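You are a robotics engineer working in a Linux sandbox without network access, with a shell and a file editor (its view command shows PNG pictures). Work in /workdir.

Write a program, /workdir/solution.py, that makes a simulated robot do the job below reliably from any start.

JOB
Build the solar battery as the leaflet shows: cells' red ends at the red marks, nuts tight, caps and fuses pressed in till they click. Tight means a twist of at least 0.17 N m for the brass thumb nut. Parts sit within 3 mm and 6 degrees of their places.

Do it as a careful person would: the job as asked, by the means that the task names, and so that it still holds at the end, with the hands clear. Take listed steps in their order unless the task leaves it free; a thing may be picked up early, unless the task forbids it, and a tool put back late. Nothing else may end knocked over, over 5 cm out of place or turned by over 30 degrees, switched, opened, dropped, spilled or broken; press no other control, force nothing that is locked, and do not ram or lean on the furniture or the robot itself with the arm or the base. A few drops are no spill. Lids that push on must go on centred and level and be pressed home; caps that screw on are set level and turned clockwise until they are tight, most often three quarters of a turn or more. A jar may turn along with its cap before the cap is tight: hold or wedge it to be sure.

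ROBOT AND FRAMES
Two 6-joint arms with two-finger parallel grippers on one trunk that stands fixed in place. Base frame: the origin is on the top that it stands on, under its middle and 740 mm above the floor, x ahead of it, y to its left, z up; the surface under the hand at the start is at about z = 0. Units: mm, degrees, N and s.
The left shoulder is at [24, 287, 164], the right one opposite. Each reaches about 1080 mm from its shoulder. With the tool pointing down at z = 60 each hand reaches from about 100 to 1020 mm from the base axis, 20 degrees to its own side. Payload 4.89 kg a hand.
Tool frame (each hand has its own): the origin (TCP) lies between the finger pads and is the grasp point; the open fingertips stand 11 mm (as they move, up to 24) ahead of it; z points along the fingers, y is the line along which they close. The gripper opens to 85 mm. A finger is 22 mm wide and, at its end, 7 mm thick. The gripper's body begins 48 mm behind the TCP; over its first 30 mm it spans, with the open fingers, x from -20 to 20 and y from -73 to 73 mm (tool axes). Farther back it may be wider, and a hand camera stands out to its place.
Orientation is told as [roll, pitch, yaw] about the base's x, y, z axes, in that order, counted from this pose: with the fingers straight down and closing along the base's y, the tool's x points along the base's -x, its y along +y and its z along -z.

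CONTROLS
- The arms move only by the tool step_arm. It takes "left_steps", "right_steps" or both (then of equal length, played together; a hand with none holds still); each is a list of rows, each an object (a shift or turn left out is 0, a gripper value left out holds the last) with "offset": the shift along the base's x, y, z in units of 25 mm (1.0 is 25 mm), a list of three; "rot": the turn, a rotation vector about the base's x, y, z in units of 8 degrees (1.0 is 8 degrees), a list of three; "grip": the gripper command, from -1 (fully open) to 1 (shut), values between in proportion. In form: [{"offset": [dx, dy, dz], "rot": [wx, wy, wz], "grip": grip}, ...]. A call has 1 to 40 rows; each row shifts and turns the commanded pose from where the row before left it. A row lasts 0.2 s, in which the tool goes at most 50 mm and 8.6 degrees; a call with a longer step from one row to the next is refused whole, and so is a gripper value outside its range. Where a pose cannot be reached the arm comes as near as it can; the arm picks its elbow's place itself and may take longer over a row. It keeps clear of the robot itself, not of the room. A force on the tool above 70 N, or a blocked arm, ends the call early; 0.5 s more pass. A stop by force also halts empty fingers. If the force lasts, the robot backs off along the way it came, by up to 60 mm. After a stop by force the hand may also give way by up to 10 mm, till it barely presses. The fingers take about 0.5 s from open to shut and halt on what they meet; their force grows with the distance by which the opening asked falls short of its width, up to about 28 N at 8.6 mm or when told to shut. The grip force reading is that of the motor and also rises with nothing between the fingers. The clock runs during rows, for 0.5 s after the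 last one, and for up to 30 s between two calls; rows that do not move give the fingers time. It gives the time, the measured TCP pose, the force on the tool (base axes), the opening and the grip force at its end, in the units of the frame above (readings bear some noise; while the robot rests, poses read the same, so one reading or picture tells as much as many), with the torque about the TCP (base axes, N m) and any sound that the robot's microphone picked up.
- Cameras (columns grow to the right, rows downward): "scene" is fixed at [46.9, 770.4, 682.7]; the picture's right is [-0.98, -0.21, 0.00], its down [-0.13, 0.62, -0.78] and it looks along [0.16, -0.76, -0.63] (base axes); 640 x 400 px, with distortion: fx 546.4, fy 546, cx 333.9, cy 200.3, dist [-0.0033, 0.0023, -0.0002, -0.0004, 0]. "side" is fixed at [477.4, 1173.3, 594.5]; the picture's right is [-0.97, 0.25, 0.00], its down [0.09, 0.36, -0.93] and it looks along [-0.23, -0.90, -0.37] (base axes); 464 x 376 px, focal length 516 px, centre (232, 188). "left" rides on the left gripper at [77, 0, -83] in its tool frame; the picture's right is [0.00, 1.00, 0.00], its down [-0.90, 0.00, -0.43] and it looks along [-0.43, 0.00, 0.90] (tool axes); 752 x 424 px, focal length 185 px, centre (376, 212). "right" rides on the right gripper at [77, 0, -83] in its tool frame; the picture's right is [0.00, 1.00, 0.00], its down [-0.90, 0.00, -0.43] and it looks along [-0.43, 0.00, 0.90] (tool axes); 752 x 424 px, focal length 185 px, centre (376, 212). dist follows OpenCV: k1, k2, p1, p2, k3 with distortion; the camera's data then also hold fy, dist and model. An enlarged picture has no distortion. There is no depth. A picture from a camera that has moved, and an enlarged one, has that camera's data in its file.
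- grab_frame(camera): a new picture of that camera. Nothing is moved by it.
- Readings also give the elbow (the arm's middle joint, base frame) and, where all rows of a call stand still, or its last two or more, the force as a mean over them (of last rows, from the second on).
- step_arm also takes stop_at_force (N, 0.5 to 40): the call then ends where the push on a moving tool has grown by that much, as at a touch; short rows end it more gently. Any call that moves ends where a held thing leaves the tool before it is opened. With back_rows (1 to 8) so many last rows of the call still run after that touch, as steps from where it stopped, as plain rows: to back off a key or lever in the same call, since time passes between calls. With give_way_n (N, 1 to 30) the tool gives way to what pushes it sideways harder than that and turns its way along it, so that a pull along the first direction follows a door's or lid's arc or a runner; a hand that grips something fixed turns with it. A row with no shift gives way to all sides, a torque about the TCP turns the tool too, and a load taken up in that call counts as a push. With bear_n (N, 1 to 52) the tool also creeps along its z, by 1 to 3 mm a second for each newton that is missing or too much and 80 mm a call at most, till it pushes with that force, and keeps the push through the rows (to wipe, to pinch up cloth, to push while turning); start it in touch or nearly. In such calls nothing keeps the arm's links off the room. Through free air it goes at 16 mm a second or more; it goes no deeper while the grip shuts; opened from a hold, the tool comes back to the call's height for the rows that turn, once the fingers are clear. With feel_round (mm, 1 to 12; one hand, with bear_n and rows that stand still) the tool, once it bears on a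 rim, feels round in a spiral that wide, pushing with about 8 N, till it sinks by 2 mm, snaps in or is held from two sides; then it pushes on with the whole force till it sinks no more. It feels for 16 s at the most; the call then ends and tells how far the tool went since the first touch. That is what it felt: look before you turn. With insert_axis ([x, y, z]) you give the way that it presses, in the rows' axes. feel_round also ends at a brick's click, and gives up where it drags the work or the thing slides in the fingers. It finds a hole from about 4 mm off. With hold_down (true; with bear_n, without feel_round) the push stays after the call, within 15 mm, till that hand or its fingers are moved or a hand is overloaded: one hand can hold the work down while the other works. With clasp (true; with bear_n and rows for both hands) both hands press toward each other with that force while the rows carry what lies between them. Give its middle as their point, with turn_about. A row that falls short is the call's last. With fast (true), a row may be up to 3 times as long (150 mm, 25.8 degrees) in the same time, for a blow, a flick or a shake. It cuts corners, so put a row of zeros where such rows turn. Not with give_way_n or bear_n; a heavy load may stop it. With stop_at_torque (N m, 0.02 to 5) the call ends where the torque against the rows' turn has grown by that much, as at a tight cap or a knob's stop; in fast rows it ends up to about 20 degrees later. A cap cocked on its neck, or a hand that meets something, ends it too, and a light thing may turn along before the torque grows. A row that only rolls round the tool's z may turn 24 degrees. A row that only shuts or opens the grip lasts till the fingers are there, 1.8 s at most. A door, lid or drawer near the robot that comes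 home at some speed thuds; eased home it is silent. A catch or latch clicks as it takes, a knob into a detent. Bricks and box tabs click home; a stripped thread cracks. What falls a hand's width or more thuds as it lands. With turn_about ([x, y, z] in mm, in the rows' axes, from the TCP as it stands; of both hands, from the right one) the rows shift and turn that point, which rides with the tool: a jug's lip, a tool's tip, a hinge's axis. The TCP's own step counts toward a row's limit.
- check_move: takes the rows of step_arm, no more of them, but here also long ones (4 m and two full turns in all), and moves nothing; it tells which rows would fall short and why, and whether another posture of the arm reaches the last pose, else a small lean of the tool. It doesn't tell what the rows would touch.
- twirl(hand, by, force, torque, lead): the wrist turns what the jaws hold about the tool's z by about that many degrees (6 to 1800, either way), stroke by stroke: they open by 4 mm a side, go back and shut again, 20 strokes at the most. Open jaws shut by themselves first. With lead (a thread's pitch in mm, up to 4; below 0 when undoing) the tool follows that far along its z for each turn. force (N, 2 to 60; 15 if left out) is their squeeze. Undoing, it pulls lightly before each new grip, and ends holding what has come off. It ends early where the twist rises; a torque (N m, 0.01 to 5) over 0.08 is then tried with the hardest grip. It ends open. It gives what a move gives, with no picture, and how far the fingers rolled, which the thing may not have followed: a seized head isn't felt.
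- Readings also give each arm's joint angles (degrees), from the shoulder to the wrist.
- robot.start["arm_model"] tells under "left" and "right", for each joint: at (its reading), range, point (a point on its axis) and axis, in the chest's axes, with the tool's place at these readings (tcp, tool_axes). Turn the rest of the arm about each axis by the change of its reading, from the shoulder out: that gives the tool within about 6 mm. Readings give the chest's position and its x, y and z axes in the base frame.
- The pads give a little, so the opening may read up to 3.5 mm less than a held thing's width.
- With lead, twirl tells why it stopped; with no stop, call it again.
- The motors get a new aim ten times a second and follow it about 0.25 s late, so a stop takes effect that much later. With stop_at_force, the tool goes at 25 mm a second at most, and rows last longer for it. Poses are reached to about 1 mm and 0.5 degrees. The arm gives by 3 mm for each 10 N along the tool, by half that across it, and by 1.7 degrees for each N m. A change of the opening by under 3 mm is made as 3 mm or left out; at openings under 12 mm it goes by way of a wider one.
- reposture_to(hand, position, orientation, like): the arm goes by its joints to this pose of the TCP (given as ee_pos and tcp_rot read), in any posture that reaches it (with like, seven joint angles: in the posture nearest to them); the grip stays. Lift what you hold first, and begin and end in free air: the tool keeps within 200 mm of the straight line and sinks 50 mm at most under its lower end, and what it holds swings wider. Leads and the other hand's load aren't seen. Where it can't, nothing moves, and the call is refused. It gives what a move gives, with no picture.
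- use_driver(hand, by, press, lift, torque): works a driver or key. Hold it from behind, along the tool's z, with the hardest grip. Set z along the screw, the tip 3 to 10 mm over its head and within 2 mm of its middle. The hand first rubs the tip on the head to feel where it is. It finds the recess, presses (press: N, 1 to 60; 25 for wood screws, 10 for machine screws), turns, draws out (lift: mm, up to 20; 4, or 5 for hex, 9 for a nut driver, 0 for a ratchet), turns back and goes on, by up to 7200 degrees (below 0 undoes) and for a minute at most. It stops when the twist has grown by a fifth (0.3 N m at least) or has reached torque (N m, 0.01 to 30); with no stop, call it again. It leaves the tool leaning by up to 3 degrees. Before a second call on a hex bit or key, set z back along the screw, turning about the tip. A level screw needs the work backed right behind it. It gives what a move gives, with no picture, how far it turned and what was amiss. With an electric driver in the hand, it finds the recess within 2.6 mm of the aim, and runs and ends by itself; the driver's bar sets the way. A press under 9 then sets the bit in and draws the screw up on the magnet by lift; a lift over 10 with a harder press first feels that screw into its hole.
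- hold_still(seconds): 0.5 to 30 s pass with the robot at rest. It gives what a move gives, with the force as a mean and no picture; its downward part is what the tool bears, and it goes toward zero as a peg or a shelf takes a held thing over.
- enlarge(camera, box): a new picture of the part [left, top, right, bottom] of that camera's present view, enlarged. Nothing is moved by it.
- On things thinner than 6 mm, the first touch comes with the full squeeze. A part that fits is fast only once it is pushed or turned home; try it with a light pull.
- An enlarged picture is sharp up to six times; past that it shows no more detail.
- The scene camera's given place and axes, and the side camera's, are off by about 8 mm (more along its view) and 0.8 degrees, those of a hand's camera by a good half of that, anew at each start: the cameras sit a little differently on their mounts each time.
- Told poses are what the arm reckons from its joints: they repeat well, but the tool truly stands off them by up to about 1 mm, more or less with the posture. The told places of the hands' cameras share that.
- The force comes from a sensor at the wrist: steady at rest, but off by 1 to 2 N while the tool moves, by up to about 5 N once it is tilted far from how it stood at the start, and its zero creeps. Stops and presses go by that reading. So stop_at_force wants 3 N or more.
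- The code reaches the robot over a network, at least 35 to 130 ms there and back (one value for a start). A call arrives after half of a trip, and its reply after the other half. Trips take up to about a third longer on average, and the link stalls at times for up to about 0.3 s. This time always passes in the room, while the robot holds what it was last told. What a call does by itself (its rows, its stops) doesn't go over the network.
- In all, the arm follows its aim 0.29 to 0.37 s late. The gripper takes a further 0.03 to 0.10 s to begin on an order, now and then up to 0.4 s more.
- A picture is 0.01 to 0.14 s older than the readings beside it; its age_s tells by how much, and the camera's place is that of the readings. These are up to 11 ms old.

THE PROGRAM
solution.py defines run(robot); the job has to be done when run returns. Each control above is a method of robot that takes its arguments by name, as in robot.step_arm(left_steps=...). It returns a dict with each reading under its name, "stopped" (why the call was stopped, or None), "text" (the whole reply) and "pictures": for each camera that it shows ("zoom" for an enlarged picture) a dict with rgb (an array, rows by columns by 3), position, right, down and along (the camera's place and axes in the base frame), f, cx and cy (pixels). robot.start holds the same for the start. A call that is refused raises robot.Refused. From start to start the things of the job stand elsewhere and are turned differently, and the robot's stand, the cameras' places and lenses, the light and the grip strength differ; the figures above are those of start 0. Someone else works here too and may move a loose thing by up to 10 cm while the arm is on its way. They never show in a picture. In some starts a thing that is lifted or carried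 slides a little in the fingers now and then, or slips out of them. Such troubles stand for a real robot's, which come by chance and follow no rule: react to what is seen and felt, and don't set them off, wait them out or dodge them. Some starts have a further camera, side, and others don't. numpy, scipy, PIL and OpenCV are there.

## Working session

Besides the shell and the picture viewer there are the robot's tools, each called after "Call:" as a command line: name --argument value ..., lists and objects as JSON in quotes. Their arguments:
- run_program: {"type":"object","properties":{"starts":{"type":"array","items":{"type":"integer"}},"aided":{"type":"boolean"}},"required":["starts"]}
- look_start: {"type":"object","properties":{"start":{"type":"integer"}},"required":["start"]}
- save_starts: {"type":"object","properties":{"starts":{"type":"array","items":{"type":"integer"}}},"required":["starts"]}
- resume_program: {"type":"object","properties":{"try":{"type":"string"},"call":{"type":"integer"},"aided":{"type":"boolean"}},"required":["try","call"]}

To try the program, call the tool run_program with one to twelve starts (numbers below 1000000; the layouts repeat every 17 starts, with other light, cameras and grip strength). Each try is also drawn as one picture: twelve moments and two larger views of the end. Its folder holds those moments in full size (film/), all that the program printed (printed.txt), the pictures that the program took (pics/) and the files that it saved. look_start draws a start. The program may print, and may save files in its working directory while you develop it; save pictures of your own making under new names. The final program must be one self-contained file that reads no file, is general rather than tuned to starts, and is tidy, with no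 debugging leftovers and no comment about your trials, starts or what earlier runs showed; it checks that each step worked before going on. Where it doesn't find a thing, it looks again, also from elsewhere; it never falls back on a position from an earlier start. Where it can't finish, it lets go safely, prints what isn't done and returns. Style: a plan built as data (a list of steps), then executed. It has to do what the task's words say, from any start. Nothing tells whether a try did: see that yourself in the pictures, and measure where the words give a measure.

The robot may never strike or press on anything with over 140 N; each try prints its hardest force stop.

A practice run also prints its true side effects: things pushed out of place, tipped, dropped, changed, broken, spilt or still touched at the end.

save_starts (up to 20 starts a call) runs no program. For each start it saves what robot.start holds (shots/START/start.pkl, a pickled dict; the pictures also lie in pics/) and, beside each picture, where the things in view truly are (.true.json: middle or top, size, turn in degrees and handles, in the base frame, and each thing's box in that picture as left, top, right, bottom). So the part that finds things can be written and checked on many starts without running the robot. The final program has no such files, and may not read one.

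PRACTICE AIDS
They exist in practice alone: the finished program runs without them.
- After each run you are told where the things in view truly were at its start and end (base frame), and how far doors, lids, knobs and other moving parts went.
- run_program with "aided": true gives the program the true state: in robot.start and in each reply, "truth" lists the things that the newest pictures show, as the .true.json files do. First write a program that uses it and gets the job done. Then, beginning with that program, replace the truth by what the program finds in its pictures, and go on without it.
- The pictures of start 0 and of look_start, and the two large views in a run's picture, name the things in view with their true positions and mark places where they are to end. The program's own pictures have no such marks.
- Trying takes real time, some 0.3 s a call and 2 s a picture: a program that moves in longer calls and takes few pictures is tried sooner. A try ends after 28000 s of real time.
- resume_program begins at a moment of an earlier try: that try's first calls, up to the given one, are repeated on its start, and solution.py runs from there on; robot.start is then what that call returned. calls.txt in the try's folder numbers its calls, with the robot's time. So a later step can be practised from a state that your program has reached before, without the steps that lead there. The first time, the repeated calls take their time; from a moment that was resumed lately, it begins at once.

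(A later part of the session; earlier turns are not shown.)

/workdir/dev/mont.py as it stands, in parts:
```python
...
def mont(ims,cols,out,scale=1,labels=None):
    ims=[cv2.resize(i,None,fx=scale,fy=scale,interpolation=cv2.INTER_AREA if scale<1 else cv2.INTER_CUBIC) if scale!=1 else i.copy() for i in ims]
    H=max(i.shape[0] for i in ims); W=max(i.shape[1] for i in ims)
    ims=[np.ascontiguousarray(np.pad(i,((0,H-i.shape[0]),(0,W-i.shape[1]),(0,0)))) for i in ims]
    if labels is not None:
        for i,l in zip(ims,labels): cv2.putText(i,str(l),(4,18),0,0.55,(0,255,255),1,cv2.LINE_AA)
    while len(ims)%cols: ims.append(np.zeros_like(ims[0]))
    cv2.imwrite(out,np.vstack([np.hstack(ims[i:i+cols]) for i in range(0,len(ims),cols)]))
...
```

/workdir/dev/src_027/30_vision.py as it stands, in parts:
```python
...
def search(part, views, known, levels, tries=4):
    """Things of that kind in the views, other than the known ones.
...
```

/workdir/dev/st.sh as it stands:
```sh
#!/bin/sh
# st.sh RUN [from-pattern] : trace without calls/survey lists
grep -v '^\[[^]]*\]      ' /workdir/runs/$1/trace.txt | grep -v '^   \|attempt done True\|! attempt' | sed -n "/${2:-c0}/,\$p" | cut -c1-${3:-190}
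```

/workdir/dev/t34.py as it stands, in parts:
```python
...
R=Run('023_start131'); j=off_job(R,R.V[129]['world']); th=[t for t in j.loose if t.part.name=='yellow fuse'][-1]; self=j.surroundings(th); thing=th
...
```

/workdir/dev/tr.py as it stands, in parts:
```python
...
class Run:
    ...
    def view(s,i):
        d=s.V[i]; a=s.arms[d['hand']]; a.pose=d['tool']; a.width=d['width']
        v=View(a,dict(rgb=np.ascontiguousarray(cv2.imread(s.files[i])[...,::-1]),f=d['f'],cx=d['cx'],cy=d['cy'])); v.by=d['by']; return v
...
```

```bash
cd /workdir/dev && ./st.sh 027_start159 "== nut 4" 200 | head -40; grep -n "== nut 6" -A32 ../runs/027_start159/trace.txt | head -40 | tail -30 | cut -c1-260
```

```text
[c419 v90] == nut 4
[c425 v92]   inspect thumb nut(246.4,226.8,15.6 t0 y-5 q0.82) -> thumb nut(246.1,226.9,14.8 t0 y-7 q0.85) cpu1.2
[c425 v92]   choose left cost 0.01  lean 0.02 0.05 open 39.20 to [320.9,-100.8,90.4] cpu0.5
[c431 v93]   picked thumb nut(246.1,227.0,15.1 t1 y-6 q0.85) w 23.90
[c434 v93]   ! line_up what was held has slipped out
[c434 v93] == nut 4
[c435 v93]   seek thumb nut(490.3,62.9,38.0 t0 y-23 q0.85)
[c442 v95]   inspect thumb nut(490.3,62.9,9.1 t0 y-23 q0.85) -> thumb nut(482.4,72.0,8.6 t0 y-11 q0.84) cpu0.8
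[c442 v95]   seek done 9
[c448 v97]   inspect thumb nut(482.4,72.0,8.6 t0 y-11 q0.84) -> thumb nut(482.1,71.8,8.9 t0 y0 q0.85) cpu1.3
[c448 v97]   choose left cost 0.01  lean 0.01 0.05 open 39.20 to [320.9,-100.8,90.4] cpu0.5
[c454 v98]   picked thumb nut(482.2,72.0,9.0 t0 y0 q0.86) w 22.30
[c458 v99]   line_up base [-0.2,0.2,-0.,0.1,-0.1,0.1] 0.72 inhand [0.1,-0.1,0.,-0.,-0.,0.] 0.74 tool [320.6,-100.6,125.7]
[c479 v101]   check [-0.3,-0.3,0.1,0.,-0.,0.] 0.75 base [0.1,0.1,-0.2,0.,0.1,0.] 0.78
[c479 v101] == nut 5
[c485 v103]   inspect thumb nut(256.3,297.5,16.0 t0 y29 q0.85) -> thumb nut(256.4,297.7,15.2 t0 y-0 q0.83) cpu1.1
[c485 v103]   choose left cost 1.21  lean 14.99 14.96 open 39.20 to [244.7,-66.6,90.2] cpu0.7
[c491 v104]   picked thumb nut(256.2,297.8,15.1 t1 y1 q0.81) w 23.90
[c495 v105]   line_up base [0.2,-0.1,0.,-0.,-0.1,-0.] 0.75 inhand [-0.1,-0.1,0.1,-0.1,-0.1,0.] 0.75 tool [244.3,-66.,124.8]
[c516 v107]   check [-0.1,-0.2,0.5,-0.,-0.,0.] 0.76 base [-0.1,0.1,0.1,-0.,-0.1,0.2] 0.76
[c516 v107] == nut 6
[c522 v109]   inspect thumb nut(232.1,388.9,9.2 t0 y3 q0.80) -> thumb nut(232.0,389.8,9.3 t0 y-17 q0.79) cpu3.2
[c522 v109]   choose left cost 2.84  lean 14.99 15.08 open 39.20 to [275.1,-125.1,90.2] cpu0.7
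[c528 v110]   picked thumb nut(231.5,389.0,9.3 t5 y-22 q0.78) w 22.30
[c535 v111]   line_up base [-0.3,-0.3,-0.2,0.,0.1,-0.1] 0.73 inhand [1.2,0.2,0.5,-0.1,-0.1,0.] 0.77 tool [277.2,-130.2,129.3]
[c543 v112]   line_up base [0.1,0.2,0.1,-0.,0.,0.] 0.72 inhand [-0.,0.1,0.1,-0.1,0.1,0.] 0.79 tool [277.2,-130.,129.6]
[c556 v112] == nut 6
[c579 v118]   ! inspect the thumb nut is not where it was
[c579 v118] == nut 6
[c617 v130] survey cpu21 base(305.7,-71.3,50.6 t0 y-152 q0.72) back 548.00 3 
[c639 v136]   ! inspect the thumb nut is not where it was
[c639 v136] == nut 6
[c677 v148] survey cpu36 base(305.9,-70.9,50.7 t0 y-152 q0.72) back 548.00 3 
[c697 v154]   ! inspect the thumb nut is not where it was
[c697 v154] == nut 6
[c735 v166] survey cpu38 base(305.9,-70.9,50.7 t0 y-152 q0.72) back 548.00 3 
[c753 v172]   ! inspect the thumb nut is not where it was
[c753 v172] == nut 6
[c793 v184] survey cpu18 base(305.6,-70.7,50.7 t0 y-152 q0.72) back 548.00 3 
[c817 v190]   ! inspect the thumb nut is not where it was
420-[c529 v110]      l step_ 2  [228.1,392.7,68.6] [4.9,-14.4,157.] F [-0.1,0.1,-1.1] w 22.30
421-[c531 v110]      r step_ 12  [168.1,-730.6,270.7] [0.2,-0.2,-47.5] F [0.3,0.,-0.5] w 84.90
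422-[c533 v110]      l step_ 40 {'stop_at_force': 10} [489.8,-68.6,75.3] [-3.4,-7.1,-6.4] F [0.,0.7,-0.5] w 22.30
423-[c534 v110]      l step_ 20 {'stop_at_force': 10} [277.3,-129.,156.5] [-0.2,-14.8,-62.1] F [-0.5,0.2,-0.4] w 22.30
424-[c535 v111]   line_up base [-0.3,-0.3,-0.2,0.,0.1,-0.1] 0.73 inhand [1.2,0.2,0.5,-0.1,-0.1,0.] 0.77 tool [277.2,-130.2,129.3]
425-[c536 v111]      l step_ 3 {'stop_at_force': 10} [277.6,-129.8,143.5] [-0.2,-14.8,-62.1] F [-0.2,-0.4,-0.7] w 22.30
426-[c537 v111]      l step_ 1  [277.6,-129.7,143.5] [-0.2,-14.8,-62.1] F [-0.1,-0.4,-0.5] w 22.30
427-[c538 v111]      l step_ 10 {'stop_at_force': 4} [277.7,-129.4,138.] [-0.2,-14.8,-62.1] F [-0.1,-0.2,0.7] w 22.30 stopped in row 7 (left hand): FORCE; the commanded pose now lies on the row's line, as far along as the tool got
428-[c539 v111]      l step_ 1  [277.6,-129.4,141.9] [-0.2,-14.8,-62.1] F [-0.5,-0.3,-0.3] w 22.30
429-[c540 v111]      l step_ 1  [277.6,-130.,156.4] [-0.2,-14.8,-62.1] F [-1.,0.3,-1.1] w 22.30
430-[c542 v111]      l step_ 37 {'stop_at_force': 10} [277.5,-130.1,157.4] [0.3,-14.9,-62.7] F [-0.4,0.2,-1.5] w 22.30
431-[c543 v112]   line_up base [0.1,0.2,0.1,-0.,0.,0.] 0.72 inhand [-0.,0.1,0.1,-0.1,0.1,0.] 0.79 tool [277.2,-130.,129.6]
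432-[c544 v112]      l step_ 3 {'stop_at_force': 10} [277.6,-129.4,143.3] [0.3,-14.9,-62.7] F [-0.4,0.2,-0.6] w 22.30
433-[c545 v112]      l step_ 1  [277.7,-129.3,143.1] [-0.3,-15.2,-62.5] F [-0.3,0.4,-0.1] w 22.30
434-[c546 v112]      l step_ 10 {'stop_at_force': 4} [277.7,-129.4,138.1] [-0.3,-15.3,-62.5] F [0.,-0.7,0.4] w 22.30 stopped in row 7 (left hand): FORCE; the commanded pose now lies on the row's line, as far along as the tool got
435-[c547 v112]      l step_ 1  [277.6,-129.4,141.7] [-0.3,-15.2,-62.5] F [0.,-0.4,-0.7] w 22.30
436-[c548 v112]      l step_ 1  [277.9,-130.7,143.8] [-0.2,-14.8,-62.1] F [-0.3,0.5,-0.8] w 22.30
437-[c549 v112]      l step_ 10 {'stop_at_force': 4} [277.7,-130.4,137.8] [-0.2,-14.8,-62.] F [-0.3,-0.3,0.] w 22.30 stopped in row 7 (left hand): FORCE; the commanded pose now lies on the row's line, as far along as the tool got
438-[c550 v112]      l step_ 10 {'bear_n': 15, 'give_way_n': 3} [278.6,-131.6,136.6] [0.1,-15.1,-62.1] F [0.9,-0.2,14.1] w 22.30
439-[c551 v112]      l step_ 1  [278.6,-131.6,136.5] [0.1,-15.1,-62.1] F [-0.5,0.3,-0.3] w 28.50
440-[c552 v112]      l step_ 2  [278.,-130.1,162.5] [0.3,-14.6,-62.2] F [-0.1,0.,-1.] w 28.50
441-[c554 v112]      l step_ 12  [275.2,-126.,161.1] [-0.2,-0.3,-59.9] F [-0.2,-0.3,0.2] w 34.40
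442-[c555 v112]      l step_ 6 {'stop_at_force': 6} [274.8,-124.9,132.] [-0.1,0.1,-59.9] F [-1.,0.2,-0.3] w 34.40
--
445:[c556 v112] == nut 6
446-[c557 v112]      l step_ 2  [274.7,-124.8,161.1] [-0.1,0.2,-59.9] F [-0.3,0.1,-1.1] w 0.00
447-[c559 v112]      l step_ 12  [369.,-99.5,176.9] [0.,0.1,-0.1] F [-0.4,0.1,-0.6] w 85.20
448-[c562 v113]      r step_ 12  [342.5,-707.9,271.] [0.3,0.,-32.4] F [0.6,0.5,-0.8] w 84.90
449-[c564 v113]      l step_ 12  [296.3,-162.4,176.7] [0.,0.,-0.2] F [0.,0.,0.] w 85.20
450-[c567 v114]      l step_ 12  [285.3,-15.,274.3] [0.,0.,60.1] F [-0.7,-0.2,-1.2] w 85.20
```

```bash
cd /workdir/dev && cat > t48.py <<'E'
from tr import *
ims=[]
for a in sys.argv[3:]:
    n,i=a.split(':'); R=Run(n); v=R.view(int(i)); ims.append(gam(v.rgb))
mont(ims,int(sys.argv[1]),'/workdir/view/m.png',float(sys.argv[2]),sys.argv[3:])
E
python3 t48.py 2 0.9 027_start148:39 027_start148:40 027_start159:110 027_start159:111 027_start159:112 027_start159:113; sed -n 443,444p ../runs/027_start159/trace.txt | cut -c1-250;  grep "thumb nut(" ../runs/027_start159/trace.txt | tail -14 | cut -c1-200
```

```text
[c556 v112]      l twirl 0 {'by': 1080, 'force': 25, 'torque': 0.25, 'lead': 1.0} [274.8,-124.9,132.] [-0.1,0.2,-59.9] F [-0.6,0.3,-0.3] w 0.00 fingers rolled: 0.0 strokes: 0 stopped: the jaws are shut, and hold nothing
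[c556 v112]   ! attempt the jaws are shut, and hold nothing
[c522 v109]   inspect thumb nut(232.1,388.9,9.2 t0 y3 q0.80) -> thumb nut(232.0,389.8,9.3 t0 y-17 q0.79) cpu3.2
[c528 v110]   picked thumb nut(231.5,389.0,9.3 t5 y-22 q0.78) w 22.30
   thumb nut(273.3,-106.0,93.1 t0 y0 q0.54)
   thumb nut(273.1,-104.8,91.6 t0 y20 q0.56)
   thumb nut(273.1,-104.9,89.8 t0 y8 q0.62)
   thumb nut(272.9,-104.1,88.5 t0 y-12 q0.56)
   thumb nut(273.1,-105.5,91.7 t0 y8 q0.52)
   thumb nut(273.3,-105.1,92.0 t0 y11 q0.56)
   thumb nut(273.0,-105.1,90.2 t0 y-8 q0.56)
   thumb nut(272.4,-105.3,89.3 t17 y7 q0.62)
   thumb nut(273.1,-105.5,91.3 t0 y20 q0.56)
   thumb nut(273.3,-104.8,92.4 t0 y23 q0.54)
   thumb nut(273.0,-104.9,89.1 t0 y24 q0.59)
   thumb nut(273.2,-102.8,89.6 t28 y32 q0.65)
```

View /workdir/view/m.png

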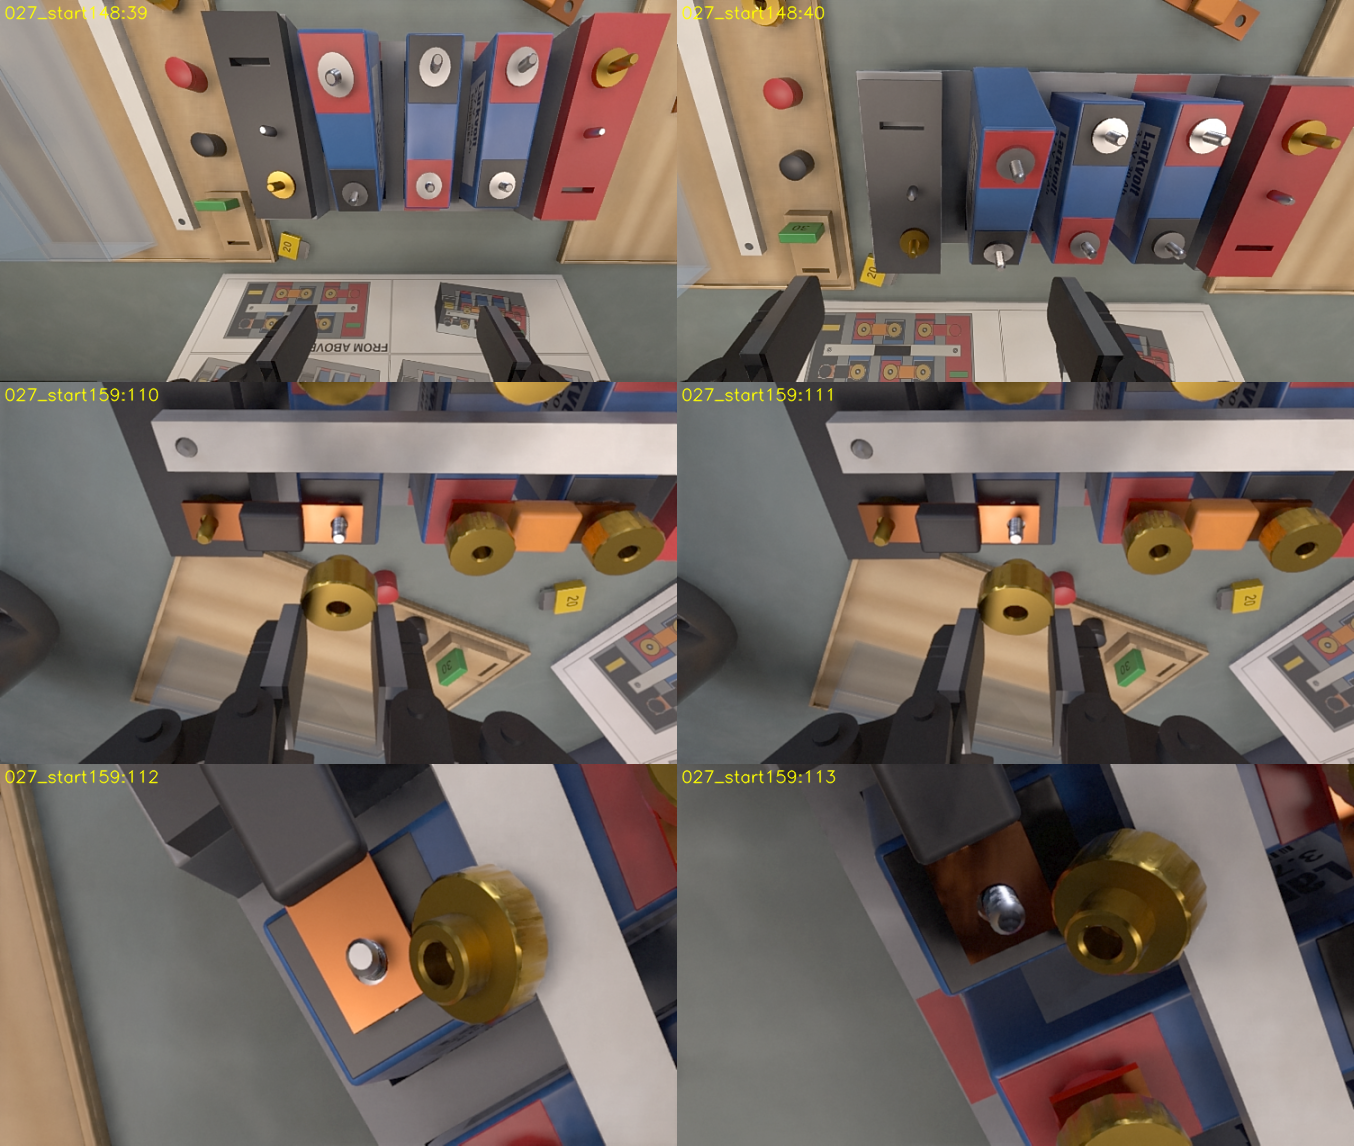

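```bash
cd /workdir/dev && cat > t49.py <<'E'
"""list first looks after each seek / failing inspects: run, view index, what the program made of it"""
import re,glob,sys
for d in sorted(sum([glob.glob('/workdir/runs/'+g) for g in sys.argv[1:]],[])):
    L=[l for l in open(d+'/trace.txt') if re.search(r'seek |inspect',l)]
    for i,l in enumerate(L):
        m=re.match(r'\[c\d+ v(\d+)\]   seek (?!done)(.*)',l)
        if m and i+1<len(L):
            n=L[i+1]; q=re.search(r'-> .*\((.*?) t(\d+) .* q([\d.]+)\)',n)
            if not q or float(q[3])<0.7 or (8<int(q[2])%90<82) or float(q[1].split(',')[2])>60: print(d.split('/')[-1],m[1],m[2][:45],'=>',n.strip().split('] ')[0][1:],n.strip().split('->')[-1][-62:])
E
python3 t49.py '02[2-7]_*'
```

```text
025_start10 33 cell(404.2,15.2,168.0 t0 y131 q0.89) => c135 v37 [c135 v37]   ! inspect the cell is not where it was
025_start10 52 cell(376.7,-29.4,168.6 t0 y102 q0.89) => c213 v58 [c213 v58]   ! inspect the cell is not where it was
025_start11 63 cell(412.3,35.5,168.9 t0 y-90 q0.88) => c218 v65  cell(441.9,92.7,46.4 t0 y-90 q0.65) cpu0.9
025_start11 80 cell(390.1,-114.4,168.7 t0 y-90 q0.86) => c307 v86 [c307 v86]   ! inspect the cell is not where it was
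025_start13 27 cell(273.2,-64.6,168.5 t0 y-12 q0.88) => c113 v33 [c113 v33]   ! inspect the cell is not where it was
025_start13 70 cell(478.0,313.0,158.7 t118 y68 q0.87) => c276 v72  cell(490.0,252.6,26.4 t90 y-175 q0.69) cpu4.4
025_start13 103 red busbar(245.3,-78.4,129.3 t0 y-5 q0.80) => c506 v107 [c506 v107]   ! inspect the red busbar is not where it was
025_start13 152 red busbar(328.0,457.2,132.9 t90 y42 q0.83) => c706 v156 [c706 v156]   ! inspect the red busbar is not where it was
025_start13 254 red cap(309.1,-198.7,139.8 t0 y-3 q0.97) => c1122 v258 [c1122 v258]   ! inspect the red cap is not where it was
025_start13 298 black cap(418.8,-67.9,139.3 t0 y-9 q0.99) => c1327 v304 [c1327 v304]   ! inspect the black cap is not where it was
025_start13 470 yellow fuse(422.6,-163.9,169.4 t1 y12 q0.88) => c1926 v472  yellow fuse(383.2,-185.5,15.0 t0 y14 q0.63) cpu2.4
025_start13 480 yellow fuse(395.8,-136.8,169.2 t2 y-4 q0.84) => c1996 v486 [c1996 v486]   ! inspect the yellow fuse is not where it was
025_start16 33 cell(327.8,-49.9,169.2 t0 y-88 q0.81) => c150 v41  cell(347.0,-29.9,81.0 t0 y-73 q0.82) cpu6.3
025_start16 50 cell(325.3,1.9,169.2 t0 y92 q0.85) => c210 v54  cell(351.1,-5.5,79.8 t21 y101 q0.81) cpu5.1
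025_start16 57 cell(338.3,1.5,174.3 t11 y96 q0.83) => c240 v61  cell(345.0,15.9,81.4 t0 y86 q0.76) cpu2.3
025_start16 70 clamp bar(340.2,-73.3,127.7 t0 y85 q0.91) => c302 v74 [c302 v74]   ! inspect the clamp bar is not where it was
025_start16 144 orange busbar(322.3,-37.8,129.0 t0 y-79 q0.87 => c623 v146  orange busbar(335.4,-9.0,90.1 t0 y105 q0.77) cpu2.0
025_start16 149 orange busbar(295.6,-78.1,128.4 t0 y93 q0.58) => c657 v153  orange busbar(326.3,-71.8,93.7 t90 y-99 q0.57) cpu1.6
025_start16 188 orange busbar(359.9,-22.9,128.3 t0 y91 q0.89) => c835 v192  orange busbar(318.5,-27.4,86.1 t164 y-79 q0.64) cpu3.0
025_start16 215 thumb nut(363.5,-100.8,133.0 t0 y-103 q0.83) => c980 v221 [c980 v221]   ! inspect the thumb nut is not where it was
025_start16 257 black cap(342.4,-6.3,139.6 t0 y55 q0.62) => c1173 v263 [c1173 v263]   ! inspect the black cap is not where it was
025_start2 49 cell(390.0,-74.2,168.5 t0 y0 q0.84) => c215 v55 [c215 v55]   ! inspect the cell is not where it was
025_start2 86 clamp bar(338.0,-74.2,128.9 t0 y-0 q0.88) => c377 v90  clamp bar(340.7,-84.7,90.9 t0 y0 q0.50) cpu1.4
025_start2 195 red cap(234.0,-108.4,139.3 t0 y105 q0.48) => c839 v199  red cap(233.9,-107.6,101.0 t1 y105 q0.69) cpu0.3
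025_start2 206 black cap(433.6,-162.0,139.4 t0 y-71 q0.65) => c894 v212  black cap(464.8,-191.4,8.0 t90 y-154 q0.62) cpu3.6
025_start2 244 yellow fuse(160.7,54.7,135.6 t90 y-16 q0.65) => c1129 v246  yellow fuse(179.5,17.8,21.4 t164 y24 q0.64) cpu2.9
025_start3 27 cell(405.5,-37.7,168.9 t0 y158 q0.87) => c115 v33 [c115 v33]   ! inspect the cell is not where it was
025_start3 48 cell(421.5,-2.2,179.9 t0 y173 q0.87) => c189 v52 [c189 v52]   ! inspect the cell is not where it was
025_start3 70 cell(421.7,7.2,174.9 t0 y-175 q0.87) => c281 v74 [c281 v74]   ! inspect the cell is not where it was
025_start3 102 cell(504.4,360.8,218.5 t46 y-91 q0.74) => c416 v104  cell(539.6,319.1,52.1 t9 y-66 q0.72) cpu2.1
025_start3 173 orange busbar(356.4,-72.5,127.9 t0 y-27 q0.90 => c762 v181  orange busbar(379.1,-25.6,93.1 t15 y153 q0.84) cpu7.6
025_start3 291 green fuse(429.0,-111.5,164.3 t0 y154 q0.73) => c1316 v297 [c1316 v297]   ! inspect the green fuse is not where it was
025_start3 326 yellow fuse(393.7,-116.6,135.6 t88 y156 q0.70 => c1468 v330 [c1468 v330]   ! inspect the yellow fuse is not where it was
025_start3 379 guard(348.5,-31.0,164.5 t0 y-27 q0.84) => c1684 v385 [c1684 v385]   ! inspect the guard is not where it was
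025_start4 27 cell(438.9,-59.3,168.7 t0 y103 q0.86) => c107 v31 [c107 v31]   ! inspect the cell is not where it was
025_start4 46 cell(425.7,-90.4,168.0 t0 y87 q0.87) => c176 v50  cell(501.0,-96.3,38.9 t83 y50 q0.59) cpu3.0
025_start6 71 cell(119.5,119.9,173.7 t90 y90 q0.76) => c331 v75 [c331 v75]   ! inspect the cell is not where it was
025_start6 95 cell(120.3,80.4,168.7 t0 y-60 q0.75) => c435 v99 [c435 v99]   ! inspect the cell is not where it was
025_start6 126 clamp bar(364.1,-218.4,128.9 t0 y12 q0.91) => c575 v128  clamp bar(367.8,-270.8,30.9 t10 y5 q0.95) cpu1.4
025_start6 142 red busbar(359.2,-6.1,128.6 t0 y-152 q0.75) => c677 v150  red busbar(277.1,0.6,13.0 t7 y37 q0.61) cpu11.1
025_start6 360 yellow fuse(191.7,-91.1,163.2 t0 y28 q0.79) => c1555 v366 [c1555 v366]   ! inspect the yellow fuse is not where it was
025_start6 407 guard(258.0,42.3,165.7 t0 y27 q0.87) => c1704 v411 [c1704 v411]   ! inspect the guard is not where it was
025_start7 32 cell(394.1,255.7,168.8 t0 y89 q0.82) => c139 v38 [c139 v38]   ! inspect the cell is not where it was
025_start8 33 cell(342.4,-84.7,168.2 t0 y-8 q0.85) => c134 v37  cell(335.7,-43.5,80.5 t0 y-16 q0.72) cpu2.5
025_start8 63 red busbar(313.8,215.6,128.5 t1 y55 q0.89) => c259 v65  red busbar(313.0,216.0,11.0 t0 y59 q0.59) cpu4.0
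025_start8 68 red busbar(423.7,-34.9,128.6 t0 y-2 q0.88) => c288 v72 [c288 v72]   ! inspect the red busbar is not where it was
025_start8 99 red busbar(120.9,45.3,139.8 t90 y93 q0.82) => c424 v103 [c424 v103]   ! inspect the red busbar is not where it was
025_start8 149 orange busbar(322.9,131.3,127.8 t0 y-4 q0.89) => c658 v155  orange busbar(303.0,186.8,11.2 t0 y-3 q0.58) cpu3.1
025_start8 193 green fuse(445.8,-136.0,147.0 t0 y171 q0.96) => c868 v197  green fuse(459.5,-153.0,88.5 t90 y162 q0.75) cpu3.1
025_start8 201 green fuse(445.8,-136.1,169.1 t0 y-9 q0.74) => c907 v205  green fuse(448.5,-123.8,92.0 t58 y171 q0.64) cpu1.7
025_start8 214 yellow fuse(329.0,-75.2,147.2 t0 y20 q0.80) => c976 v218 [c976 v218]   ! inspect the yellow fuse is not where it was
025_start8 275 guard(380.5,39.8,165.7 t0 y-8 q0.93) => c1195 v279 [c1195 v279]   ! inspect the guard is not where it was
025_start9 27 cell(413.3,-51.4,169.4 t0 y177 q0.87) => c123 v35  cell(388.6,92.2,23.5 t80 y-91 q0.73) cpu12.6
026_start135 94 guard(271.8,-311.1,162.5 t1 y28 q0.79) => c443 v98 [c443 v98]   ! inspect the guard is not where it was
027_start148 39 cell(389.8,-111.8,99.9 t0 y-90 q0.86) => c169 v45 [c169 v45]   ! inspect the cell is not where it was
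027_start155 107 thumb nut(317.2,250.8,41.2 t22 y-149 q0.81) => c516 v111 [c516 v111]   ! inspect the thumb nut is not where it was
```

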